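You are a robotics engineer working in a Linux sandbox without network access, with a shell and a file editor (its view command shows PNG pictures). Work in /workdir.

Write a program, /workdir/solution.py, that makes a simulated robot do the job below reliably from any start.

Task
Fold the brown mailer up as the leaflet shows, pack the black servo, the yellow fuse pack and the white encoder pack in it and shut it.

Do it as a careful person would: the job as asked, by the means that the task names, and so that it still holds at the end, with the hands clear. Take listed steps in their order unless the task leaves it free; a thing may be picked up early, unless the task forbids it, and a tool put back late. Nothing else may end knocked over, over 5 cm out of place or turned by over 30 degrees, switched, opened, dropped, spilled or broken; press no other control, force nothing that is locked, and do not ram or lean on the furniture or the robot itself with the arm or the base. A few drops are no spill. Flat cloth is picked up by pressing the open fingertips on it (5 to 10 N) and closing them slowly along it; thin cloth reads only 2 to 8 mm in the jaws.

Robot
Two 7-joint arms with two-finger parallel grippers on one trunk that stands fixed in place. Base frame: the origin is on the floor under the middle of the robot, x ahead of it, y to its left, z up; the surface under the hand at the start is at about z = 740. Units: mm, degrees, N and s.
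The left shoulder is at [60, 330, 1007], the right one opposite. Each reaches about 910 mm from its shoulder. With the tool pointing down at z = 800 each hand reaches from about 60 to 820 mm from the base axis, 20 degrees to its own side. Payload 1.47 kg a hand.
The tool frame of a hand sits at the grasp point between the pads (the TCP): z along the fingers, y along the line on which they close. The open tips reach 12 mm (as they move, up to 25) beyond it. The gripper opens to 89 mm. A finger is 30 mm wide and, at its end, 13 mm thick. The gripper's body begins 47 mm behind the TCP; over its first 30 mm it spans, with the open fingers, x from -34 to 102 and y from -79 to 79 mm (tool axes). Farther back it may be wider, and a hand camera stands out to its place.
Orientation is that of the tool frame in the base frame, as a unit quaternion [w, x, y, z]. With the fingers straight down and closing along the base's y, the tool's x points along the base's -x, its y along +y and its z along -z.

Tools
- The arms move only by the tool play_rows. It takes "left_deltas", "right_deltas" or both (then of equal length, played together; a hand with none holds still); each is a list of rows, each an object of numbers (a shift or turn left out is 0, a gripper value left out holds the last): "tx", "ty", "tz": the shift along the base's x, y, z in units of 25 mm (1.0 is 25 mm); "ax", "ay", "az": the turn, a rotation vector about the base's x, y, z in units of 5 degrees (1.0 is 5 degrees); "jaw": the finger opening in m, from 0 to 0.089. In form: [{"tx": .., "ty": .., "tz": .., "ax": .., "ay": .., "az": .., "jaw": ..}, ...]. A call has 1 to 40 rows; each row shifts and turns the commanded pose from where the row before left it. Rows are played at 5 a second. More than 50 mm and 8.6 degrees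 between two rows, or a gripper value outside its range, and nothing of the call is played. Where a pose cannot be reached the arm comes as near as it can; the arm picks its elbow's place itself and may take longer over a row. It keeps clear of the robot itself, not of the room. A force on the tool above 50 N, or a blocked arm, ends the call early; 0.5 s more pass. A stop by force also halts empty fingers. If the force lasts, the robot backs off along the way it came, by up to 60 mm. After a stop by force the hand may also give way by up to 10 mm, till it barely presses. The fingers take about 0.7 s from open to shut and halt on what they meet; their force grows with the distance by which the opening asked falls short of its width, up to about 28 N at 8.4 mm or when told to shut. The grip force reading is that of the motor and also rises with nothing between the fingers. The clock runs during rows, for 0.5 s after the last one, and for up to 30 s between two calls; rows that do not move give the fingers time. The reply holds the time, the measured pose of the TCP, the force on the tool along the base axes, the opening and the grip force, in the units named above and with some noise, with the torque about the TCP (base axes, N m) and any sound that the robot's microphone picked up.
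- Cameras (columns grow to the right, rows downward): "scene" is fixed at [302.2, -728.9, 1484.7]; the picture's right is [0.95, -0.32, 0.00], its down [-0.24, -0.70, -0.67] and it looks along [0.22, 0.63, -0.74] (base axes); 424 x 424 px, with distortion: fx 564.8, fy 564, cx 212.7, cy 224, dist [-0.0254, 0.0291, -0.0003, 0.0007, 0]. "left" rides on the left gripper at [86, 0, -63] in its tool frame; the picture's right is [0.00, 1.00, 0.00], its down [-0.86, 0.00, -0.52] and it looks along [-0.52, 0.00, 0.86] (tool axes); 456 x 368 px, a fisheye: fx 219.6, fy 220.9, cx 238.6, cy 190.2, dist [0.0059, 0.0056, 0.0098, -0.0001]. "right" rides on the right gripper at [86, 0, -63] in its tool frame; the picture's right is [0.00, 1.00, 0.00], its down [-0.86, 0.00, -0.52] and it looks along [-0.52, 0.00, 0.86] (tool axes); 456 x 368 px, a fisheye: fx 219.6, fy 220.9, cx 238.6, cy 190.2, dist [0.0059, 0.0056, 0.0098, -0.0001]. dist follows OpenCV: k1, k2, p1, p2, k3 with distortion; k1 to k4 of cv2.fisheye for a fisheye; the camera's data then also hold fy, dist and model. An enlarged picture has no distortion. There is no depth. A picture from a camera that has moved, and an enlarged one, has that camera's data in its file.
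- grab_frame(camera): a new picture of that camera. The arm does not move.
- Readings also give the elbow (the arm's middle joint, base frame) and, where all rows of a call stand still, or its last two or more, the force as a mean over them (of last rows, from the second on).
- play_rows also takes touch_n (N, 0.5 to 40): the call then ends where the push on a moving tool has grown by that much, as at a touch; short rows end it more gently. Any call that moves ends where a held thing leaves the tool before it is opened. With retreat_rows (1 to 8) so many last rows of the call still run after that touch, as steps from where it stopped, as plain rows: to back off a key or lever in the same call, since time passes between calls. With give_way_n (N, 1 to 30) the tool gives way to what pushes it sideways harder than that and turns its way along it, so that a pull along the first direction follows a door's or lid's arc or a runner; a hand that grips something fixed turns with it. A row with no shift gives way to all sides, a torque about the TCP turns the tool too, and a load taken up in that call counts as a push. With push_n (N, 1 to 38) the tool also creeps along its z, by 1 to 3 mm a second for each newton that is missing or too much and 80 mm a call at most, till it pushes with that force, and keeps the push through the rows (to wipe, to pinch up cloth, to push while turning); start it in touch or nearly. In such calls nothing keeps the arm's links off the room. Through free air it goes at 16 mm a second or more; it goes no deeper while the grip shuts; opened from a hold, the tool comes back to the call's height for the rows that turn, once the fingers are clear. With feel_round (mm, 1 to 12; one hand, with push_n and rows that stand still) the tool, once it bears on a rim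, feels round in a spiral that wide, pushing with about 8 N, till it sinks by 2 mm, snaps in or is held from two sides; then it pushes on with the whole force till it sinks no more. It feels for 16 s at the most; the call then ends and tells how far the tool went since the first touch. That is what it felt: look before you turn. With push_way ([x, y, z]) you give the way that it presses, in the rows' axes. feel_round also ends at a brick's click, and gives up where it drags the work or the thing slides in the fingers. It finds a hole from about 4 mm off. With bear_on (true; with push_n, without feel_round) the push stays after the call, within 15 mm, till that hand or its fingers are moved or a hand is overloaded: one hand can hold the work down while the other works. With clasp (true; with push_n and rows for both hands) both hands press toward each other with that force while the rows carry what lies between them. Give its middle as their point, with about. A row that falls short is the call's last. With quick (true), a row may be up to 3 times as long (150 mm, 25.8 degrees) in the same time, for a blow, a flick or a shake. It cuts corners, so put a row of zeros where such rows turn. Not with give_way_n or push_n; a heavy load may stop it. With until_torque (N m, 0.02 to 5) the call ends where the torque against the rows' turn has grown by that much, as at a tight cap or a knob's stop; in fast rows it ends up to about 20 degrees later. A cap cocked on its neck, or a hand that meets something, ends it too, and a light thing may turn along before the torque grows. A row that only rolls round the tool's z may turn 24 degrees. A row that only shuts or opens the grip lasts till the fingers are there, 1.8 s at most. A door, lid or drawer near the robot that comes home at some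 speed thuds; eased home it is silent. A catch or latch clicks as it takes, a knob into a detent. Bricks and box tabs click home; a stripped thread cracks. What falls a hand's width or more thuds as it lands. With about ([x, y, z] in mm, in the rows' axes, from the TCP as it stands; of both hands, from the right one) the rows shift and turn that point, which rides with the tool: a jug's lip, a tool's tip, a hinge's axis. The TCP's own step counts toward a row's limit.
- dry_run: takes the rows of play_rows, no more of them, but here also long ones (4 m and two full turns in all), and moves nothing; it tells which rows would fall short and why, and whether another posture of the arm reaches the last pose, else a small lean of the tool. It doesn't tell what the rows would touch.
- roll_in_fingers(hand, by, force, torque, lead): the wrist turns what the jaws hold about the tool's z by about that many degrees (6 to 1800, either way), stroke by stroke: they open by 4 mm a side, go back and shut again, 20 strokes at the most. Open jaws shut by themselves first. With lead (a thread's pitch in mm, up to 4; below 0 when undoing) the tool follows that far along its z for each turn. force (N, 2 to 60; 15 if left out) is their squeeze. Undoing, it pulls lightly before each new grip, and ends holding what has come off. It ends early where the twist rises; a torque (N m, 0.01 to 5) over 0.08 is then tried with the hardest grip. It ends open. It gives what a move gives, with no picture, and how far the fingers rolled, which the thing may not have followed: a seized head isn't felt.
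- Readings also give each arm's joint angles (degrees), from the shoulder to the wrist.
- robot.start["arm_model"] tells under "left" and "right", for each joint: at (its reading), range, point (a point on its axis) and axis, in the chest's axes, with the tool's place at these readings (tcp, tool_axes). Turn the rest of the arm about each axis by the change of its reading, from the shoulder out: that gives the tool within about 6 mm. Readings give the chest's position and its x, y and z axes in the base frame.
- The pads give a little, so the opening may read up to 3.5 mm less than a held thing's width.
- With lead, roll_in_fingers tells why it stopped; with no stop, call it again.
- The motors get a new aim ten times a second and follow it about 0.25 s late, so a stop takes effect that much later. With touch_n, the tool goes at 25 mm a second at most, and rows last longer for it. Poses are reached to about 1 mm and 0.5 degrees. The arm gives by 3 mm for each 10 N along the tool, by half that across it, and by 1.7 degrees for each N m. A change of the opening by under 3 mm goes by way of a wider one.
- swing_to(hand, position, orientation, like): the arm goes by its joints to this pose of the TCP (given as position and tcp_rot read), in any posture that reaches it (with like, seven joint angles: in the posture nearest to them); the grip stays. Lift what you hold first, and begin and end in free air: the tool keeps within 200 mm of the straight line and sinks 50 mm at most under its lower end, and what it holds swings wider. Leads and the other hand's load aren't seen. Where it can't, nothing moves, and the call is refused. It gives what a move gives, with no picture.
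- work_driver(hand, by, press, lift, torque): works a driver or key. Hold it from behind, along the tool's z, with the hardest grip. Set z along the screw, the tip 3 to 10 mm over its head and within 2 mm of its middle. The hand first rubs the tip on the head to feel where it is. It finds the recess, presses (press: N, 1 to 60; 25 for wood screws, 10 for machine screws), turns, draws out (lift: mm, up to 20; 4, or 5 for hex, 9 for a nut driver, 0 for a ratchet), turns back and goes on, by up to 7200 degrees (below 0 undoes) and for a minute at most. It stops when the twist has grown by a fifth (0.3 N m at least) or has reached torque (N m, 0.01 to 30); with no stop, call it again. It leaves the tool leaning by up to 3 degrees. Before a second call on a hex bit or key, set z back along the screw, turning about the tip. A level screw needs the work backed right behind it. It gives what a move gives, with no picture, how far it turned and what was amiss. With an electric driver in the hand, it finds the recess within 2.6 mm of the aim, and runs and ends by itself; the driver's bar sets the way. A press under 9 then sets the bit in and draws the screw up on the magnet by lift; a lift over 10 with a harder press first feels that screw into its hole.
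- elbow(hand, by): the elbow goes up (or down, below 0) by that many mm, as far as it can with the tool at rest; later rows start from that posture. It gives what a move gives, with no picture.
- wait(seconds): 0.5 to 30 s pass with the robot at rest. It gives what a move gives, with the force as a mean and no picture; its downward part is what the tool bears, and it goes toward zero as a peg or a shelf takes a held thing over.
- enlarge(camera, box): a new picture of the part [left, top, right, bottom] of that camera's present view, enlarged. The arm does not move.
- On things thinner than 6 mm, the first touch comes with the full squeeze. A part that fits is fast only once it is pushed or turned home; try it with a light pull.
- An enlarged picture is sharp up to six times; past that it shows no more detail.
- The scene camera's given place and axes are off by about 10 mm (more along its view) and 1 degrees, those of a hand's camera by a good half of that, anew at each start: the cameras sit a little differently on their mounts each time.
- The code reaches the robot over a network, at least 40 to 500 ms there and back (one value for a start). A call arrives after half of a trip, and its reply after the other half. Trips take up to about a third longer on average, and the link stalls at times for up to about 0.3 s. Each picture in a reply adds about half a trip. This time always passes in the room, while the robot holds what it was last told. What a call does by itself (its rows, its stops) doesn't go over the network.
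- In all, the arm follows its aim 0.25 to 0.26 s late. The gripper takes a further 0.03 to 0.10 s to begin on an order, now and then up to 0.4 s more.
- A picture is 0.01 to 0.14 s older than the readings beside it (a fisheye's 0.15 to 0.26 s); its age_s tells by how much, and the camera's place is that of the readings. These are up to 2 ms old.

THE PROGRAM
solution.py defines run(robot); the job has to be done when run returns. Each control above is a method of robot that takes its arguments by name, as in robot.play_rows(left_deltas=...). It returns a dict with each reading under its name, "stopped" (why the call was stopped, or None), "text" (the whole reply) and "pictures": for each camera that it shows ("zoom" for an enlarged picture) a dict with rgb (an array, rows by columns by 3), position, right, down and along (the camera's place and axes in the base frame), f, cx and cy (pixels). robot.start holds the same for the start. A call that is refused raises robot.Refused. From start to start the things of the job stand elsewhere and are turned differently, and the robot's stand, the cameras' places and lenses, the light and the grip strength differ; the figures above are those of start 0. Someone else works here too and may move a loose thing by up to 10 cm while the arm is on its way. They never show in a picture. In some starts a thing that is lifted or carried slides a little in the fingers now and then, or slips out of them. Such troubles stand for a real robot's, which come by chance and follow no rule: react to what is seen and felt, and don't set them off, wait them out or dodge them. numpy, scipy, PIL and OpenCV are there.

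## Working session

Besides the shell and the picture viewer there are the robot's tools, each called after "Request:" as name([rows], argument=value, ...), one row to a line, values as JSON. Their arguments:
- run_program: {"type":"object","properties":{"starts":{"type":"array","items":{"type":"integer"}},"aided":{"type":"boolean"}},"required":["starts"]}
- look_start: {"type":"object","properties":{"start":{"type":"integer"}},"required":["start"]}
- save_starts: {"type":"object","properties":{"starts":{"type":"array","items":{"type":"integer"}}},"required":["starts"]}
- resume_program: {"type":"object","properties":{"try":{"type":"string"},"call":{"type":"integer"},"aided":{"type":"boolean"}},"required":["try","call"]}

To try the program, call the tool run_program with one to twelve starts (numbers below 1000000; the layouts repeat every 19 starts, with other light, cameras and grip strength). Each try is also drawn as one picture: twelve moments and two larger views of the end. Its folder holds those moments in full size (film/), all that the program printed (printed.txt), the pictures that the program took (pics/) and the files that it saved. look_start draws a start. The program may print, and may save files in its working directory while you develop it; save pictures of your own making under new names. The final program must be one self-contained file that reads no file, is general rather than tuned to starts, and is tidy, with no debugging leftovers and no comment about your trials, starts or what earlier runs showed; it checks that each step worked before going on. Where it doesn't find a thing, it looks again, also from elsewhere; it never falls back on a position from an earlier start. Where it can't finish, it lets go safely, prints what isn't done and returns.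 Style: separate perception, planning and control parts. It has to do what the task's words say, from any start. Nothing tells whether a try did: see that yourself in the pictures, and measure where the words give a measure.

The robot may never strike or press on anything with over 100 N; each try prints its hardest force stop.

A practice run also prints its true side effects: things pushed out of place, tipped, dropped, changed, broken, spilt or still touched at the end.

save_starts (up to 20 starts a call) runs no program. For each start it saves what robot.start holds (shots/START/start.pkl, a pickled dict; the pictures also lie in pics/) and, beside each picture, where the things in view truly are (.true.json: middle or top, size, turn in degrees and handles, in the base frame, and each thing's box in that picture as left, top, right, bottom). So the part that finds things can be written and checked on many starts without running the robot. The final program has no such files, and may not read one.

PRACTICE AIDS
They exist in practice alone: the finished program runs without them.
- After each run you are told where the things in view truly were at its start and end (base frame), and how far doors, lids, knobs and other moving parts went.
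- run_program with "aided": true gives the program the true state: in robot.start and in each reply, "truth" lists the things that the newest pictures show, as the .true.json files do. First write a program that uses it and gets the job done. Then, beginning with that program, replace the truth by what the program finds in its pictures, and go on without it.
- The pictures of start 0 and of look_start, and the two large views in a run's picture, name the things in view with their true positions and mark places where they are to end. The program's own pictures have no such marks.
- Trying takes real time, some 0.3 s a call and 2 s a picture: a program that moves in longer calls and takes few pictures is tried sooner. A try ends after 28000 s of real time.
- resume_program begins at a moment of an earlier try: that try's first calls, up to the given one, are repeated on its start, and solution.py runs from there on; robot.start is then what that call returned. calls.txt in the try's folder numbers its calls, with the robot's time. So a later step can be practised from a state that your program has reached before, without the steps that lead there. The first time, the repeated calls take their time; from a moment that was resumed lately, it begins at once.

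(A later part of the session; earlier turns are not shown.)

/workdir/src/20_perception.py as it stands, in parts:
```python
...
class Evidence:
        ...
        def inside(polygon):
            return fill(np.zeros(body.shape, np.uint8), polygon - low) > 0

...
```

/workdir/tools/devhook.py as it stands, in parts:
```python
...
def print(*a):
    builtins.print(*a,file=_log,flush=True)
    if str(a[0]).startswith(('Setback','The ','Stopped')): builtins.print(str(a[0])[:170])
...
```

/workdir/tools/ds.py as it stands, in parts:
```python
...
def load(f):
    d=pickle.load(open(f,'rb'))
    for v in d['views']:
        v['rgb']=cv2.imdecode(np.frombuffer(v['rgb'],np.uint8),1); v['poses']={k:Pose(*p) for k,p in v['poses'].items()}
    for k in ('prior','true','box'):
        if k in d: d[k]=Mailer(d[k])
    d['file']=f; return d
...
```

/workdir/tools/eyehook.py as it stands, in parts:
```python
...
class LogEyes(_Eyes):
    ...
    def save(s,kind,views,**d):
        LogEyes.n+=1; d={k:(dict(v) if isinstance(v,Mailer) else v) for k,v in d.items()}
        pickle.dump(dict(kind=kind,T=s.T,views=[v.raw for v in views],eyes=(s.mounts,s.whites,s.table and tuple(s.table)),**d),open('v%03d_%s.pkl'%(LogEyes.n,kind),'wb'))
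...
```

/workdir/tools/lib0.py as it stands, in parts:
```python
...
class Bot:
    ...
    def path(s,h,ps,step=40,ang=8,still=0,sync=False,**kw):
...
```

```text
truly, at the end (base frame, mm): brown mailer left wall top middle [472.0, 118.0, 805.0], turned to 84.0 degrees (shut 90.0, open 0.0); brown mailer right wall top middle [475.0, -52.0, 805.0], turned to 85.2 degrees (shut 90.0, open 0.0); brown mailer left front ear middle [438.0, 117.0, 773.0], turned to 89.5 degrees (shut 90.0, open 0.0); brown mailer right front ear middle [442.0, -53.0, 773.0], turned to 89.5 degrees (shut 90.0, open 0.0); brown mailer left lid wing middle [473.0, 109.0, 779.0], turned to 93.4 degrees (shut 90.0, open 0.0); brown mailer left outer wall middle [471.0, 122.0, 773.0], turned to 89.6 degrees (shut 90.0, open 0.0); brown mailer left inner wall middle [472.0, 115.0, 774.0], turned to 95.4 degrees (shut 90.0, open 0.0); brown mailer right lid wing middle [476.0, -43.0, 779.0], turned to 91.5 degrees (shut 90.0, open 0.0); brown mailer right outer wall middle [475.0, -55.0, 773.0], turned to 89.6 degrees (shut 90.0, open 0.0); brown mailer right inner wall middle [475.0, -48.0, 774.0], turned to 94.1 degrees (shut 90.0, open 0.0); brown mailer lid middle [474.0, 33.0, 802.0], turned to 91.1 degrees (shut 90.0, open 0.0); brown mailer front wall middle [415.0, 32.0, 773.0], turned to 86.1 degrees (shut 90.0, open 0.0); brown mailer tuck flap middle [419.0, 32.0, 772.0], turned to 88.4 degrees (shut 90.0, open 0.0); brown mailer back wall middle [529.0, 34.0, 773.0], turned to 91.2 degrees (shut 90.0, open 0.0)
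truly, parts that move: brown mailer right wall top turns from 90 (shut) to 0 (open) degrees: 0 at the start, 0 to 98.4 on the way, 85.2 at the end; brown mailer right outer wall turns from 90 (shut) to 0 (open) degrees: -0 at the start, -0 to 90.5 on the way, 89.6 at the end; brown mailer right front ear turns from 90 (shut) to 0 (open) degrees: -0 at the start, -25.6 to 166 on the way, 89.5 at the end; brown mailer right inner wall turns from 90 (shut) to 0 (open) degrees: 0 at the start, 0 to 109.5 on the way, 94.1 at the end; brown mailer right back ear turns from 90 (shut) to 0 (open) degrees: 0 at the start, -0.9 to 160.8 on the way, 89.5 at the end; brown mailer front wall turns from 90 (shut) to 0 (open) degrees: 0 at the start, 0 to 145.7 on the way, 86.1 at the end; brown mailer back wall turns from 90 (shut) to 0 (open) degrees: -0 at the start, -0 to 91.2 on the way, 91.2 at the end; brown mailer left inner wall turns from 90 (shut) to 0 (open) degrees: 0 at the start, 0 to 108.6 on the way, 95.4 at the end
The mailer is folded, packed and shut.

start 135: the program ran to its end; ended at 826 s after 409 calls; force stops 0; side effects: none; picture: runs/071_start135/film.png
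truly, at the start (base frame, mm): brown mailer middle [370.0, 71.0, 741.0], turned -95.0 degrees; black servo middle [630.0, 319.0, 750.0], turned 90.0 degrees; brown mailer inside top [374.0, 71.0, 743.0], turned -95.0 degrees; yellow fuse pack middle [548.0, 302.0, 748.0], turned 38.0 degrees; white encoder pack middle [505.0, -306.0, 749.0], turned -89.0 degrees; brown mailer left inner wall middle [387.0, 260.0, 741.0], turned to 0.0 degrees (shut 90.0, open 0.0); brown mailer right back ear middle [446.0, -46.0, 741.0], turned to 0.0 degrees (shut 90.0, open 0.0); brown mailer left wall top middle [384.0, 226.0, 741.0], turned to 0.0 degrees (shut 90.0, open 0.0); brown mailer right wall top middle [355.0, -83.0, 741.0], turned to 0.0 degrees (shut 90.0, open 0.0); brown mailer right inner wall middle [352.0, -117.0, 741.0], turned to 0.0 degrees (shut 90.0, open 0.0); brown mailer right lid wing middle [534.0, -45.0, 741.0], turned to 0.0 degrees (shut 90.0, open 0.0); brown mailer right outer wall middle [358.0, -48.0, 741.0], turned to -0.0 degrees (shut 90.0, open 0.0); brown mailer left outer wall middle [381.0, 191.0, 741.0], turned to -0.0 degrees (shut 90.0, open 0.0); brown mailer left back ear middle [466.0, 173.0, 741.0], turned to 0.0 degrees (shut 90.0, open 0.0); brown mailer back wall middle [458.0, 63.0, 741.0], turned to -0.0 degrees (shut 90.0, open 0.0); brown mailer left lid wing middle [553.0, 155.0, 741.0], turned to 0.0 degrees (shut 90.0, open 0.0)
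truly, at the end (base frame, mm): brown mailer middle [469.0, 3.0, 741.0], turned -91.0 degrees; brown mailer left wall top middle [471.0, 88.0, 805.0], turned to 83.2 degrees (shut 90.0, open 0.0); brown mailer right wall top middle [467.0, -83.0, 805.0], turned to 84.9 degrees (shut 90.0, open 0.0); brown mailer left front ear middle [437.0, 89.0, 774.0], turned to 89.5 degrees (shut 90.0, open 0.0); brown mailer right front ear middle [433.0, -82.0, 774.0], turned to 89.5 degrees (shut 90.0, open 0.0); brown mailer left lid wing middle [476.0, 78.0, 780.0], turned to 93.1 degrees (shut 90.0, open 0.0); brown mailer left outer wall middle [471.0, 91.0, 773.0], turned to 89.6 degrees (shut 90.0, open 0.0); brown mailer right lid wing middle [472.0, -73.0, 780.0], turned to 92.4 degrees (shut 90.0, open 0.0); brown mailer left inner wall middle [471.0, 84.0, 774.0], turned to 96.1 degrees (shut 90.0, open 0.0); brown mailer right outer wall middle [467.0, -86.0, 773.0], turned to 89.5 degrees (shut 90.0, open 0.0); brown mailer right inner wall middle [467.0, -79.0, 774.0], turned to 94.4 degrees (shut 90.0, open 0.0); brown mailer lid middle [474.0, 3.0, 803.0], turned to 94.2 degrees (shut 90.0, open 0.0); brown mailer tuck flap middle [417.0, 4.0, 774.0], turned to 84.8 degrees (shut 90.0, open 0.0); brown mailer front wall middle [410.0, 4.0, 773.0], turned to 85.5 degrees (shut 90.0, open 0.0); brown mailer back wall middle [527.0, 1.0, 773.0], turned to 87.3 degrees (shut 90.0, open 0.0)
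truly, parts that move: brown mailer left inner wall turns from 90 (shut) to 0 (open) degrees: 0 at the start, -0.3 to 110.2 on the way, 96.1 at the end; brown mailer right back ear turns from 90 (shut) to 0 (open) degrees: 0 at the start, 0 to 162 on the way, 89.5 at the end; brown mailer left wall top turns from 90 (shut) to 0 (open) degrees: 0 at the start, -0.3 to 96.7 on the way, 83.2 at the end; brown mailer right wall top turns from 90 (shut) to 0 (open) degrees: 0 at the start, 0 to 97.1 on the way, 84.9 at the end; brown mailer right inner wall turns from 90 (shut) to 0 (open) degrees: 0 at the start, 0 to 109 on the way, 94.4 at the end; brown mailer right lid wing turns from 90 (shut) to 0 (open) degrees: 0 at the start, 0 to 163.2 on the way, 92.4 at the end; brown mailer right outer wall turns from 90 (shut) to 0 (open) degrees: -0 at the start, -0.1 to 90.5 on the way, 89.5 at the end; brown mailer left outer wall turns from 90 (shut) to 0 (open) degrees: -0 at the start, -0.1 to 90.6 on the way, 89.6 at the end
The mailer is folded, packed and shut.
```

View /workdir/runs/071_start124/film.png

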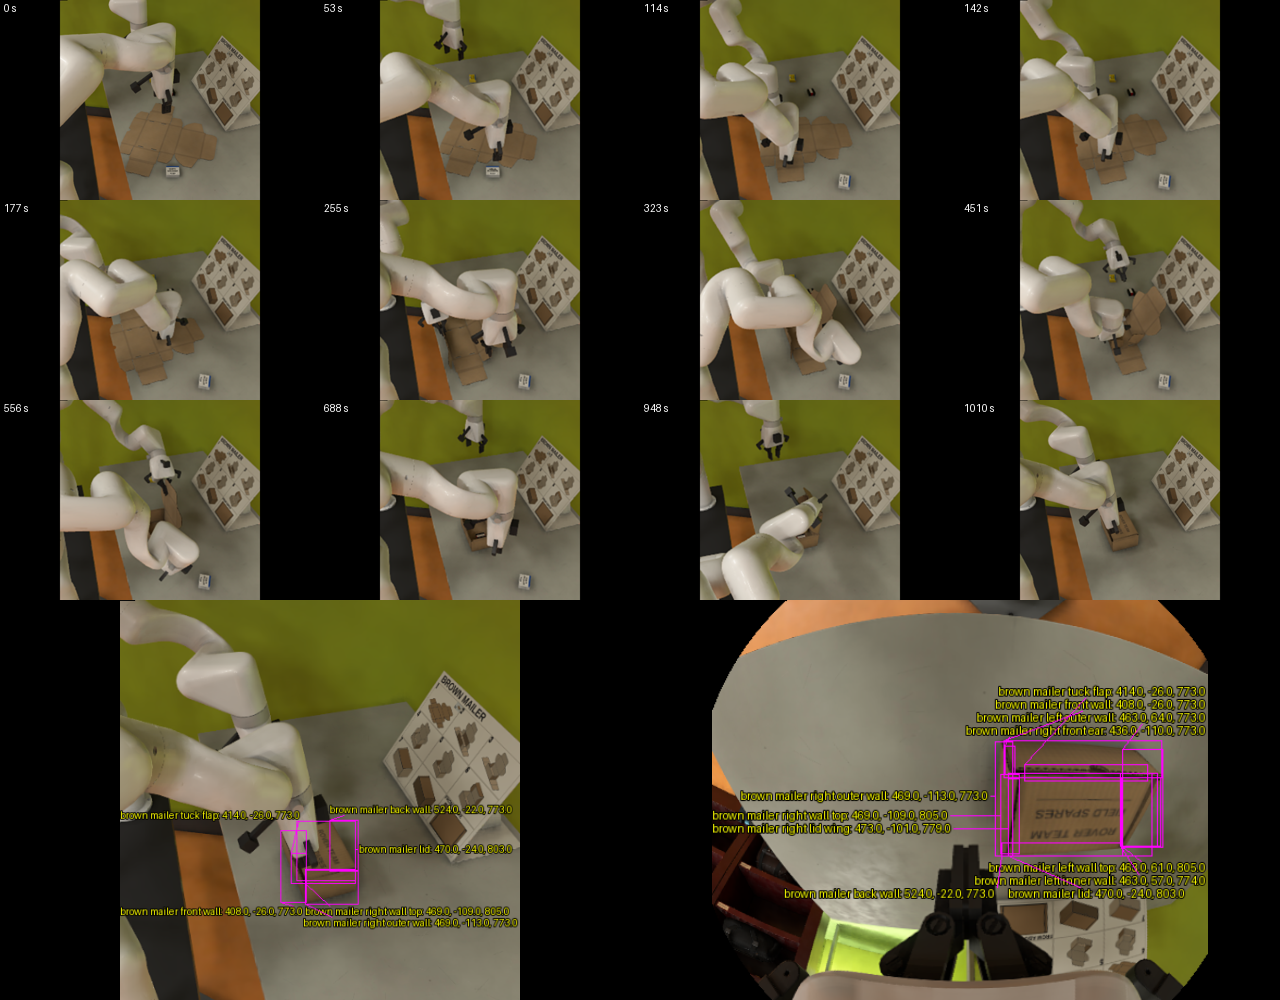

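```bash
cd /workdir && ls runs/071_start124 runs/071_start124/film && ls runs/071_start124/pics | tail -60 && cat tools/mont.py && grep -n "" runs/071_start124/calls.txt | tail -5
```

```text
runs/071_start124:
calls.txt
film
film.png
pics
printed.txt
solution.py

runs/071_start124/film:
00_0s.png
01_53s.png
02_114s.png
03_142s.png
04_177s.png
05_255s.png
06_323s.png
07_451s.png
08_556s.png
09_688s.png
10_948s.png
11_1010s.png
456_left.json
456_left.png
457_right.json
457_right.png
463_right.json
463_right.png
466_right.json
466_right.png
477_left.json
477_left.png
478_right.json
478_right.png
479_left.json
479_left.png
480_right.json
480_right.png
484_left.json
484_left.png
485_right.json
485_right.png
488_left.json
488_left.png
489_right.json
489_right.png
496_left.json
496_left.png
497_right.json
497_right.png
501_left.json
501_left.png
502_right.json
502_right.png
505_left.json
505_left.png
506_right.json
506_right.png
514_left.json
514_left.png
515_right.json
515_right.png
521_left.json
521_left.png
522_right.json
522_right.png
526_left.json
526_left.png
527_right.json
527_right.png
538_left.json
538_left.png
539_right.json
539_right.png
546_left.json
546_left.png
547_right.json
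547_right.png
568_left.json
568_left.png
569_right.json
569_right.png
import sys
from PIL import Image, ImageDraw
out=sys.argv[1]; n=int(sys.argv[2]); fs=sys.argv[3:]
ims=[Image.open(f).convert('RGB') for f in fs]
w=max(i.width for i in ims);h=max(i.height for i in ims)
W=Image.new('RGB',(w*n,h*((len(ims)+n-1)//n)))
for i,im in enumerate(ims):
    ImageDraw.Draw(im).text((2,2),fs[i].split('/')[-1],fill=(255,255,0))
    W.paste(im,((i%n)*w,(i//n)*h))
W.save(out)
516:516 1005.3 s play_rows
517:517 1007.2 s swing_to
518:518 1009.4 s play_rows
519:519 1009.4 s grab_frame
520:520 1009.6 s grab_frame
```

```bash
cd /workdir && cat > tmp/inside.py <<'EOF'
import sys, glob, json, os
import numpy as np
from PIL import Image, ImageDraw
run = sys.argv[1]
ims = []
for d in sorted(glob.glob(f'runs/{run}_start*')):
    best = None
    fs = sorted(glob.glob(d + '/pics/*_right.json'))
    # the last picture taken from the inspection pose: high above the box, right of it
    cands = []
    for f in sorted(glob.glob(d + '/pics/*_left.json') + fs):
        j = json.load(open(f))
        cands.append((f, j))
    ims.append((d, cands))
print(ims[0][1][-1][1])
for f, j in ims[0][1][-45:]:
    print(os.path.basename(f), np.round(j['position']), np.round(j['along'], 2))
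EOF
python3 tmp/inside.py 071
```

```text
{'position': [308.3, -154.4, 975.3], 'right': [-0.0278, 0.9996, 0.0035], 'down': [0.7519, 0.0186, 0.659], 'along': [0.6587, 0.0211, -0.7521], 'f': 219.6, 'cx': 238.6, 'cy': 190.2, 'fy': 220.9, 'dist': [0.0059, 0.0056, 0.0098, -0.0001], 'model': 'fisheye', 'age_s': 0.216}
393_left.json [386. 100. 990.] [ 0.52  0.02 -0.85]
394_right.json [ 387. -147.  994.] [ 0.52  0.01 -0.86]
395_left.json [386. 100. 990.] [ 0.52  0.02 -0.85]
396_right.json [ 386. -147.  994.] [ 0.52  0.01 -0.86]
401_left.json [481. 358. 951.] [ 0.46  0.24 -0.85]
407_left.json [ 497.  359. 1012.] [ 0.46  0.24 -0.86]
412_left.json [ 487.  214. 1013.] [ 0.51  0.08 -0.85]
417_left.json [381. 106. 956.] [ 0.51  0.01 -0.86]
422_left.json [381. 102. 956.] [ 0.52 -0.   -0.85]
426_left.json [468. 124. 932.] [ 0.   -0.06 -1.  ]
435_left.json [542. 312. 952.] [ 0.04 -0.06 -1.  ]
441_left.json [478. 262. 952.] [ 0.5   0.13 -0.85]
444_left.json [456. 216. 883.] [ 0.62  0.37 -0.69]
454_left.json [380. 100. 996.] [ 0.52  0.01 -0.86]
455_right.json [ 366. -265. 1042.] [ 0.45 -0.26 -0.85]
456_left.json [380. 100. 996.] [ 0.52  0.01 -0.86]
457_right.json [ 366. -265. 1042.] [ 0.45 -0.26 -0.85]
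463_right.json [ 479. -292.  953.] [ 0.5  -0.16 -0.85]
466_right.json [ 487. -276.  905.] [ 0.45 -0.26 -0.86]
477_left.json [ 364.  270. 1040.] [ 0.45  0.26 -0.86]
478_right.json [ 387. -150.  994.] [ 0.51  0.01 -0.86]
479_left.json [ 364.  270. 1040.] [ 0.45  0.26 -0.86]
480_right.json [ 387. -150.  994.] [ 0.51  0.01 -0.86]
484_left.json [ 557.  192. 1024.] [-0.03 -0.4  -0.91]
485_right.json [ 540. -121. 1079.] [-0.05  0.24 -0.97]
488_left.json [ 557.  192. 1023.] [-0.03 -0.4  -0.92]
489_right.json [ 537.  -61. 1023.] [-0.05  0.24 -0.97]
496_left.json [ 469.  156. 1016.] [ 0.14 -0.38 -0.92]
497_right.json [ 544. -127. 1088.] [-0.05  0.24 -0.97]
501_left.json [ 539.   78. 1079.] [-0.05 -0.24 -0.97]
502_right.json [ 570. -235. 1024.] [-0.04  0.4  -0.91]
505_left.json [ 534.   17. 1022.] [-0.03 -0.24 -0.97]
506_right.json [ 570. -235. 1024.] [-0.04  0.4  -0.91]
514_left.json [ 534.   81. 1085.] [-0.03 -0.24 -0.97]
515_right.json [ 476. -197. 1014.] [ 0.12  0.38 -0.92]
521_left.json [294.  55. 874.] [ 0.88  0.03 -0.48]
522_right.json [ 538. -121. 1132.] [-0.03  0.24 -0.97]
526_left.json [330.  58. 811.] [ 0.88  0.03 -0.48]
527_right.json [ 538. -121. 1132.] [-0.03  0.24 -0.97]
538_left.json [ 366.  267. 1043.] [ 0.45  0.26 -0.85]
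539_right.json [ 414. -111. 1059.] [ 0.63  0.26 -0.73]
546_left.json [518. 230. 947.] [-0.22 -0.82 -0.53]
547_right.json [ 559.   49. 1076.] [ 0.02 -0.51 -0.86]
568_left.json [296. 102. 979.] [ 0.66  0.02 -0.75]
569_right.json [ 308. -154.  975.] [ 0.66  0.02 -0.75]
```

```bash
cd /workdir && cat > tmp/inside.py <<'EOF'
import sys, glob, json, os
import numpy as np
from PIL import Image, ImageDraw
run = sys.argv[1]
tiles = []
for d in sorted(glob.glob(f'runs/{run}_start*')):
    last = None
    for f in sorted(glob.glob(d + '/pics/*_left.json') + glob.glob(d + '/pics/*_right.json')):
        j = json.load(open(f))
        a, p = np.array(j['along']), j['position']
        if abs(a[0] - .52) < .035 and abs(a[1]) < .09 and 980 < p[2] < 1008 and abs(p[1]) < 220:
            last = f
    im = Image.open(last[:-4] + 'png').convert('RGB')
    x0 = 70 if 'left' in last else 150
    x0 = 228 if 'right' in os.path.basename(last) else 20
    im = im.crop((x0, 70, x0 + 220, 250)).resize((396, 324), Image.LANCZOS)
    im = Image.fromarray((255 * (np.asarray(im) / 255.) ** 0.7).astype('uint8'))
    ImageDraw.Draw(im).text((3, 3), d[-3:] + ' ' + os.path.basename(last), fill=(255, 255, 0))
    tiles.append(im)
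W = Image.new('RGB', (396 * 4, 324 * ((len(tiles) + 3) // 4)))
for i, t in enumerate(tiles):
    W.paste(t, (i % 4 * 396, i // 4 * 324))
W.save('tmp/inside.png')
EOF
python3 tmp/inside.py 071
```

```text
(no output)
```

View /workdir/tmp/inside.png

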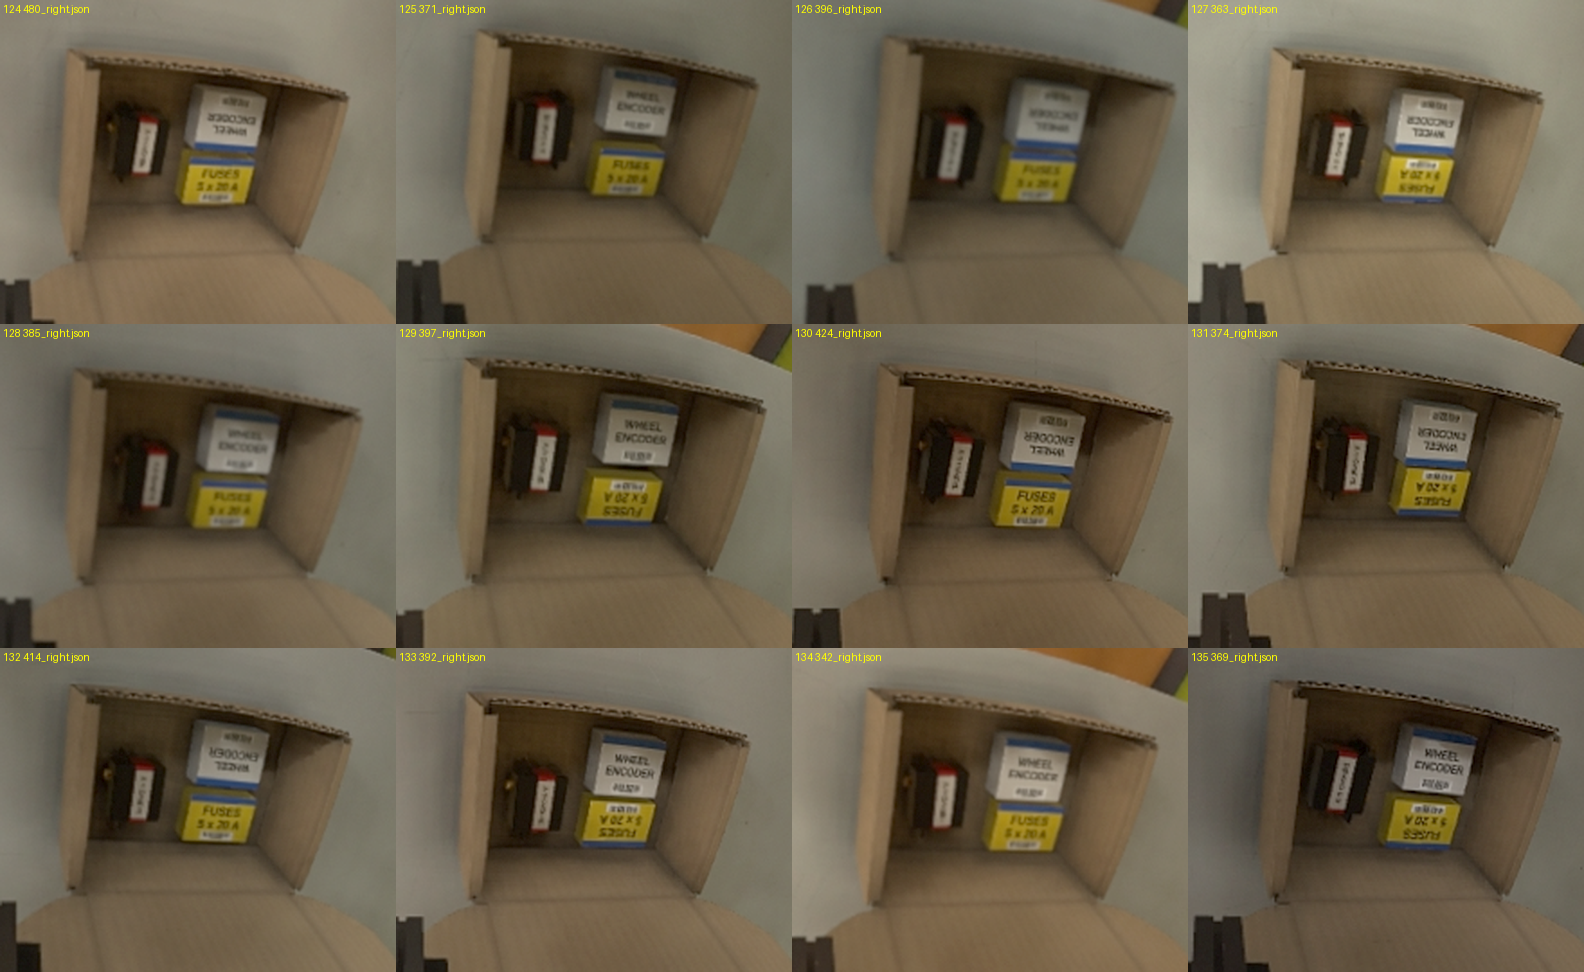

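```bash
cd /workdir && cat > tmp/ends.py <<'EOF'
import sys, glob, os
import numpy as np
from PIL import Image, ImageDraw
tiles = []
for d in sorted(glob.glob(f'runs/{sys.argv[1]}_start*')):
    f = sorted(glob.glob(d + '/pics/*_right.png'))[-1]
    im = Image.open(f).convert('RGB').crop((236, 90, 456, 270)).resize((396, 324), Image.LANCZOS)
    im = Image.fromarray((255 * (np.asarray(im) / 255.) ** 0.7).astype('uint8'))
    ImageDraw.Draw(im).text((3, 3), d[-3:], fill=(255, 255, 0))
    tiles.append(im)
W = Image.new('RGB', (396 * 4, 324 * ((len(tiles) + 3) // 4)))
for i, t in enumerate(tiles):
    W.paste(t, (i % 4 * 396, i // 4 * 324))
W.save('tmp/ends.png')
EOF
python3 tmp/ends.py 071; cmp solution.py runs/071_start135/solution.py && echo same; cat src/10_geometry.py src/40_control.py
```

```text
same
"""Folds a roll-end mailer from its flat blank, packs three things in it and shuts it.

Units are mm, degrees and N. The mailer's frame has its origin on the table under the middle
of the base panel, with u toward the lid, v to the left and z up.
"""
import itertools
from collections import namedtuple

import cv2
import numpy as np
from scipy.ndimage import median_filter
from scipy.spatial.transform import Rotation


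# =============================================================================================
# Geometry and models
# =============================================================================================

X, Y, Z = np.eye(3)
TABLE_Z = 740.0
HANDS = ("left", "right")
SIDE = {"left": 1, "right": -1}
OTHER = {"left": "right", "right": "left"}


class Setback(Exception):
    """A step went wrong in a way that another attempt may mend."""


class Unfinished(Exception):
    """The job can't be carried on."""


def sin(degrees):
    return np.sin(np.radians(degrees))


def cos(degrees):
    return np.cos(np.radians(degrees))


def tan(degrees):
    return np.tan(np.radians(degrees))


def wrap(degrees, period=360):
    return (degrees + period / 2) % period - period / 2


def ramp(x, keys, values):
    return float(np.interp(x, keys, values))


def unit(vector):
    vector = np.asarray(vector, float)
    return vector / np.linalg.norm(vector, axis=-1, keepdims=True)


def turn(axis, degrees=1.0):
    """Rotation matrix of the rotation vector axis * degrees."""
    return cv2.Rodrigues(np.radians(np.asarray(axis, float) * degrees))[0]


def rotation_vector(matrix):
    return Rotation.from_matrix(matrix).as_rotvec(degrees=True)


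def frame(z, x):
    """Right-handed axes with the given z and with x as near to the given one as can be."""
    z = unit(z)
    x = unit(np.asarray(x, float) - z * (z @ x))
    return np.column_stack([x, np.cross(z, x), z])


class Pose(namedtuple("Pose", "p R jaw")):
    """Place and axes of a tool, and the opening of its fingers (None: as it is)."""

    def moved(self, *shift):
        return self._replace(p=self.p + np.ravel(shift))

    def backed(self, distance):
        return self.moved(-self.R[:, 2] * distance)

    def opened(self, jaw):
        return self._replace(jaw=jaw)

    def turned(self, rotation, about):
        return Pose(about + rotation @ (self.p - about), rotation @ self.R, self.jaw)


# ---- The hands

def camera_way(hand, heading):
    """Where a hand's camera stands: 0 toward the robot, 90 toward the other arm."""
    return np.array([-cos(heading), -SIDE[hand] * sin(heading), 0.0])


def hand_axes(hand, heading=0, ahead=0, outward=0):
    """Axes of a hand that points down, its wrist leaning ahead and to its own side."""
    return frame([-tan(ahead), -SIDE[hand] * tan(outward), -1], camera_way(hand, heading))


def split_axes(hand, R):
    """The lean (a level rotation vector) and the heading that make up a hand's axes."""
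    axis = np.cross(-Z, R[:, 2])
    size = np.linalg.norm(axis)
    lean = axis / max(size, 1e-9) * np.degrees(np.arctan2(size, -R[2, 2]))
    x = turn(lean).T @ R[:, 0]
    return lean, np.degrees(np.arctan2(-SIDE[hand] * x[1], -x[0]))


def from_shoulder(hand, point):
    """The level way from the hand's shoulder to a point."""
    return (point - [60, 330 * SIDE[hand], 0]) * [1, 1, 0]


def bearing(hand, point):
    """By what angle the arm is turned inward when its hand is at the point."""
    x, y, _ = from_shoulder(hand, point)
    return float(np.degrees(np.arctan2(-SIDE[hand] * y, x)))


def least_heading(hand, point):
    """The heading at which the wrist's last joint nears its end; it has 330 degrees from there."""
    return 12 - bearing(hand, point)


def wound(hand, pose):
    """The pose's heading, as counted within the wrist's range."""
    low = least_heading(hand, pose.p) - 15
    return (split_axes(hand, pose.R)[1] - low) % 360 + low


def tip_reach(jaw):
    """How far the fingertips reach beyond the TCP."""
    return ramp(jaw, [0, 15, 30, 45, 60, 75, 89], [24.3, 25.2, 25.0, 23.7, 21.0, 17.3, 12.2])


def tips_at(point, R, jaw=0):
    """The pose that has the point midway between the fingertips."""
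    return Pose(np.asarray(point, float) - R[:, 2] * tip_reach(jaw), R, jaw)


def touching(point, R, way, jaw=0):
    """The pose whose foremost fingertip corner, seen along the way, is at the point."""
    corner = np.clip((R.T @ way)[:2] / 0.1, -1, 1) * [15, 6.5 + jaw / 2]
    return tips_at(point - R[:, :2] @ corner, R, jaw)


def hand_blocks(jaw):
    """Corners (low, high) of blocks in the tool frame that enclose a hand."""
    tip, half = tip_reach(jaw), jaw / 2
    finger = [((-15, half, tip - 38), (15, half + 6.5, tip)),
              ((-8, half + 6.5, tip - 48), (8, half + 13, tip - 9)),
              ((-12, half + 2, tip - 68), (12, half + 30, tip - 48)),
              ((-6, 50, -88), (6, 86, -44))]
    body = [((-20, -50, -78), (28, 50, -48)), ((-56, -45, -152), (37, 45, -78)),
            ((-45, -45, -300), (45, 45, -152)), ((36, -15, -125), (102, 15, -60))]
    blocks = np.array(finger + list(np.array(finger) * [1, -1, 1]) + body, float)
    return blocks.min(axis=1), blocks.max(axis=1)


# ---- The mailer

CARD = 2.8
HEEL = np.array([56.0, 0, 0])
Panel = namedtuple("Panel", "parent hinge axis outline")


def blank_panels():
    """The panels of the flat blank, each with the crease about which it folds up."""
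    def both_halves(half):
        return half + [(u, -v) for u, v in reversed(half)]

    panels = {
        "base": Panel(None, (0, 0), Y, both_halves([(-56, 88), (56, 88)])),
        "front wall": Panel("base", (-56, 0), Y, both_halves(
            [(-108, 0.1), (-111.2, 7.8), (-119, 11), (-119, 85), (-56, 85)])),
        "back wall": Panel("base", (56, 0), -Y, both_halves([(56, 85), (119, 85)])),
        "lid": Panel("back wall", (119, 0), -Y, both_halves([(119, 77), (229, 77)])),
        "tuck flap": Panel("lid", (229, 0), -Y, both_halves(
            [(229, 72.3), (266, 72.3), (273.7, 70.8), (280.1, 66.4), (284.5, 60), (286, 52.3)]))}
    ear = [(117, 85), (115.3, 112), (101, 137), (62.5, 137), (59.3, 134), (59.3, 85)]
    inner = [(54, 158.5), (51, 219), (41, 219), (40, 222.5), (20, 222.5), (19, 219)]
    for hand, s in SIDE.items():
        for name, parent, hinge, outline in (
                ("front ear", "front wall", 85, [(-u, v) for u, v in ear]),
                ("back ear", "back wall", 85, ear),
                ("outer wall", "base", 88, [(-58, 88), (58, 88), (58, 151.5), (-58, 151.5)]),
                ("wall top", f"{hand} outer wall", 151.5,
                 [(-55, 151.5), (55, 151.5), (55, 158.5), (-55, 158.5)]),
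                ("inner wall", f"{hand} wall top", 158.5,
                 inner + [(-u, v) for u, v in reversed(inner)]),
                ("lid wing", "lid", 77, [(122, 77), (124, 88), (131, 99), (142, 111), (156, 122),
                                         (169, 130.5), (204, 130.5), (222.5, 77)])):
            panels[f"{hand} {name}"] = Panel(parent, (0, hinge * s), X * s,
                                             [(u, v * s) for u, v in outline])
    return panels


def outline_points(outline, spacing):
    """Points along a closed outline, at the card's middle depth, and the outward normal of each."""
    corners = np.array([(u, v, CARD / 2) for u, v in outline])
    sides = np.roll(corners, -1, axis=0) - corners
    winding = np.sign(np.cross(corners, sides)[:, 2].sum())
    points, normals = [], []
    for corner, side in zip(corners, sides):
        count = int(np.linalg.norm(side) / spacing + 0.5)
        points += [corner + side * (k + 0.5) / count for k in range(count)]
        normals += [unit(np.cross(side, Z)) * winding for _ in range(count)]
    return np.array(points), np.array(normals)


def rim_points(outline, spacing):
    """The corners of an outline and points between them, at the card's middle depth."""
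    corners = np.array([(u, v, CARD / 2) for u, v in outline])
    return np.vstack([np.linspace(a, b, int(np.linalg.norm(b - a) / spacing) + 1, endpoint=False)
                      for a, b in zip(corners, np.roll(corners, -1, axis=0))])


PANELS = blank_panels()
SMALL_FLAPS = [f"{hand} {name}" for hand in HANDS for name in ("front ear", "back ear", "lid wing")]
SPRINGY = ["front wall", "back wall", "lid", "tuck flap"] + SMALL_FLAPS
SIDE_SHAPES = {"flat": (0, 0, 0), "raised": (22, 0, 0), "bent": (46, 30, 0), "sprung": (48, 52, 46),
               "standing": (89.5, 84, 95.5)}
PANEL_POINTS = {name: outline_points(panel.outline, 10)[0] for name, panel in PANELS.items()}


def side_angles(hand, shape):
    return {f"{hand} {name}": angle
            for name, angle in zip(("outer wall", "wall top", "inner wall"), SIDE_SHAPES[shape])}


class Mailer(dict):
    """State of the mailer: x, y, yaw, each crease's angle, and whether it has rocked onto its lid."""

    def __missing__(self, key):
        return 0.0

    def but(self, changes):
        return Mailer({**self, **changes})

    @property
    def origin(self):
        return np.array([self["x"], self["y"], TABLE_Z])

    @property
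    def axes(self):
        return turn(Z, self["yaw"])

    @property
    def rock(self):
        return turn(Y, self["rocked"] * self["back wall"])

    def toward(self, other, share):
        return self.but({key: self[key] + (other[key] - self[key]) * share for key in ("x", "y", "yaw")})

    def near(self, other, distance, degrees, sideways=None):
        return (abs(self["x"] - other["x"]) < distance and abs(self["yaw"] - other["yaw"]) < degrees
                and abs(self["y"] - other["y"]) < (sideways or distance))

    def folds(self):
        """For each panel, the rotation and shift from the flat blank to the mailer's frame."""
        found = {}
        for name, panel in PANELS.items():
            R, t = found.get(panel.parent, (np.eye(3), np.zeros(3)))
            hinge, fold = np.array([*panel.hinge, CARD / 2]), turn(panel.axis, self[name])
            found[name] = R @ fold, R @ (hinge - fold @ hinge) + t
        return found

    def spot(self, name, u, v, depth=0.0):
        """A point of a panel, at a depth from its outside, and the panel's axes."""
        R, t = self.folds()[name]
        return R @ [u, v, depth] + t, R

    def placed(self):
        """For each panel, the rotation and shift from the flat blank to the base frame."""
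        axes, origin = self.axes @ self.rock, self.origin + self.axes @ (HEEL - self.rock @ HEEL)
        return {name: (axes @ R, axes @ t + origin) for name, (R, t) in self.folds().items()}

    def to_base(self, pose):
        return Pose(self.origin + self.axes @ pose.p, self.axes @ pose.R, pose.jaw)

    def from_base(self, point):
        return self.axes.T @ (point - self.origin)


# ---- The things to pack

BODIES = {"black servo": (40, 36, 20), "yellow fuse pack": (56, 36, 17),
          "white encoder pack": (52, 42, 19)}


def block_corners(place, length, width, height):
    """The upper corners of a block that stands on the table at (x, y, yaw)."""
    corners = np.array([(-1, -1, 2), (1, -1, 2), (1, 1, 2), (-1, 1, 2)]) / 2 * [length, width, height]
    return corners @ turn(Z, place[2]).T + [*place[:2], TABLE_Z]


class Thing(namedtuple("Thing", "name x y yaw size")):
    """A thing at rest; its size is given along its yaw, across it and upward."""

    @property
    def foot(self):
        return np.array([self.x, self.y, TABLE_Z])

    @property
    def rim(self):
        corners = block_corners((self.x, self.y, self.yaw), *self.size)
        return np.vstack(np.linspace(corners, np.roll(corners, 1, axis=0), 5, endpoint=False))

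    def carried(self, start, end):
        """The thing, once a hand has taken it at one pose and set it down at another."""
        spin = end.R @ start.R.T
        x, y, _ = end.p + spin @ (self.foot - start.p)
        return self._replace(x=x, y=y, yaw=self.yaw + rotation_vector(spin)[2])


# =============================================================================================
# Control
# =============================================================================================

class Arms:
    """Plays paths of base-frame poses and keeps track of what has been commanded."""

    ROWS = 40

    def __init__(self, robot):
        self.robot, self.reply = robot, robot.start
        self.aim = {hand: self.pose(hand) for hand in HANDS}
        self.heading = {hand: split_axes(hand, self.aim[hand].R)[1] for hand in HANDS}
        self.clicks = 0

    def pose(self, hand):
        w, x, y, z = self.reply[f"{hand}_tcp_rot"]
        return Pose(np.array(self.reply[f"{hand}_position"], float),
                    Rotation.from_quat([x, y, z, w]).as_matrix(), self.width(hand))

    def width(self, hand):
        return float(self.reply[f"{hand}_gripper_width"])

    def force(self, hand):
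        return np.array(self.reply.get(f"{hand}_mean force", self.reply[f"{hand}_contact_force"]))

    def wait(self, seconds):
        self.note(self.robot.wait(seconds=seconds))

    def note(self, reply):
        self.reply = reply
        self.clicks += sum(line.count("click") for line in reply["text"].splitlines()
                           if line.startswith("heard"))

    def set_aim(self, hand, pose):
        self.aim[hand] = pose
        self.heading[hand] += wrap(split_axes(hand, pose.R)[1] - self.heading[hand])

    @staticmethod
    def spaced(start, poses, step, degrees):
        """The poses, with as many between them as the rows' lengths call for."""
        spaced = []
        for goal in poses:
            shift, spin = goal.p - start.p, rotation_vector(goal.R @ start.R.T)
            count = int(max(np.linalg.norm(shift) / step, np.linalg.norm(spin) / degrees)) + 1
            spaced += [Pose(start.p + shift * k, turn(spin, k) @ start.R, goal.jaw)
                       for k in np.arange(1, count + 1) / count]
            start = goal
        return spaced

    @staticmethod
    def rows(start, poses):
        rows = []
        for before, after in zip([start] + poses, poses):
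            values = [*(after.p - before.p) / 25, *rotation_vector(after.R @ before.R.T) / 5]
            row = {key: round(float(value), 5) for key, value
                   in zip(("tx", "ty", "tz", "ax", "ay", "az"), values) if abs(value) > 1e-5}
            if after.jaw is not None and (after is not before):
                row["jaw"] = float(np.clip(after.jaw, 0, 89)) / 1000
            rows.append(row)
        return rows

    def play(self, paths, carrying=False, leeway=16, **options):
        """Plays one pose a row for each given hand. Tells whether a touch ended it."""
        count = max(map(len, paths.values()))
        paths = {hand: path + path[-1:] * (count - len(path)) for hand, path in paths.items()}
        done = 0
        while done < count:
            part = {hand: path[done:done + self.ROWS] for hand, path in paths.items()}
            rows = {f"{hand}_deltas": self.rows(self.aim[hand], part[hand]) for hand in part}
            self.note(self.robot.play_rows(**rows, **options))
            stopped = self.reply["stopped"]
            played = int(stopped.split("row ")[1].split()[0]) if stopped else self.ROWS
            for hand in part:
                for pose in part[hand][:played]:
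                    self.set_aim(hand, pose)
                if stopped:
                    self.set_aim(hand, self.pose(hand))
            if not stopped:
                done += played
                self.check_reached(paths, leeway)
            elif "as much as was asked" in stopped:
                return True
            elif "held thing left" in stopped and not carrying:
                paths = {hand: self.spaced(self.aim[hand], path[done + played - 1:], 40, 8.4)
                         + path[-1:] for hand, path in paths.items()}
                done, count = 0, max(map(len, paths.values()))
            else:
                raise Setback(stopped)
        return False

    def check_reached(self, hands, leeway):
        short = [hand for hand in hands if np.linalg.norm(self.pose(hand).p - self.aim[hand].p) > leeway]
        if short and "out of reach" in self.reply["text"]:
            for hand in hands:
                self.set_aim(hand, self.pose(hand))
            raise Setback(f"the {short[0]} hand fell short")

    def follow(self, hand, poses, step=40, degrees=8.3, still=0, **options):
        path = self.spaced(self.aim[hand], poses, step, degrees)
        return self.play({hand: path + path[-1:] * still}, **options)

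    def shift(self, hand, *shift, **options):
        return self.follow(hand, [self.aim[hand].moved(*shift).opened(None)], **options)

    def grip(self, hand, jaw, still=1):
        self.follow(hand, [self.aim[hand].opened(jaw)], still=still)

    def route(self, hand, goals):
        """A path through free air on which the wrist turns only within its range."""
        start, heading, path = self.aim[hand], self.heading[hand], []
        for goal in goals:
            lean, new_lean = split_axes(hand, start.R)[0], split_axes(hand, goal.R)[0]
            new = wound(hand, goal)
            count = int(max(np.linalg.norm(goal.p - start.p) / 42,
                            np.hypot(new - heading, np.linalg.norm(new_lean - lean)) / 8)) + 1
            path += [Pose(start.p + (goal.p - start.p) * k,
                          turn(lean + (new_lean - lean) * k)
                          @ hand_axes(hand, heading + (new - heading) * k), goal.jaw)
                     for k in np.arange(1, count + 1) / count]
            start, heading = goal, new
        return self.spaced(self.aim[hand], path, 48, 8.5)

    def travel(self, goals, **options):
        """Takes each given hand through its goals in free air and lets it come to rest."""
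        paths = {hand: self.route(hand, goals[hand]) for hand in goals}
        self.play({hand: path + path[-1:] for hand, path in paths.items()}, leeway=35, **options)
        for hand in goals:
            self.set_aim(hand, self.pose(hand))

    def reaches(self, hand, goals):
        """Whether the arm reaches the goals with some way to spare."""
        path = self.route(hand, [goal.moved(unit(from_shoulder(hand, goal.p)) * 22) for goal in goals])
        path = path[::-(len(path) // self.ROWS + 2)][::-1]
        reply = self.robot.dry_run(**{f"{hand}_deltas": self.rows(self.aim[hand], path)})
        return "fall short" not in reply["text"]

    def is_twisted(self, hand):
        """Whether the arm has drifted far from the posture with the elbow straight up."""
        angles = self.reply[f"{hand}_joint angles"]
        return max(abs(angles[2]), abs(angles[4])) > 55

    def swing(self, hand, pose):
        """Goes by the joints to a pose that points down, with the elbow straight up."""
        inward, heading = bearing(hand, pose.p), wound(hand, pose)
        x, y, z, w = Rotation.from_matrix(pose.R).as_quat().tolist()
        self.note(self.robot.swing_to(
            hand=hand, position=pose.p.tolist(), orientation=[w, x, y, z],
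            like=[inward, -18, 0, 127, 0, 70, float(heading + inward - 180)]))
        self.heading[hand] = heading
        self.set_aim(hand, self.pose(hand))

    def touch_down(self, hand, pose, newtons=3):
        """Lowers the hand until it meets something at about the given pose."""
        self.follow(hand, [pose.moved(0, 0, 7)])
        if not self.follow(hand, [pose.moved(0, 0, -8)], step=3, touch_n=newtons):
            raise Setback(f"the {hand} hand met nothing to press on")

    def bear_down(self, hand, newtons):
        """Keeps a push downward, with no pull to the side."""
        give = np.zeros(2)
        for still in (6, 3, 3, 3):
            rows = [{"tx": float(give[0]) / 75, "ty": float(give[1]) / 75}] * 3 + [{}] * still
            self.note(self.robot.play_rows(**{f"{hand}_deltas": rows}, push_n=newtons,
                                           push_way=[0, 0, -1], bear_on=True))
            give = self.force(hand)[:2] / 2
            if np.linalg.norm(give) < 0.75:
                break
        self.set_aim(hand, self.pose(hand))
        if self.force(hand)[2] < newtons / 3:
            raise Setback(f"the {hand} hand has slipped off what it pressed on")
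```

View /workdir/tmp/ends.png

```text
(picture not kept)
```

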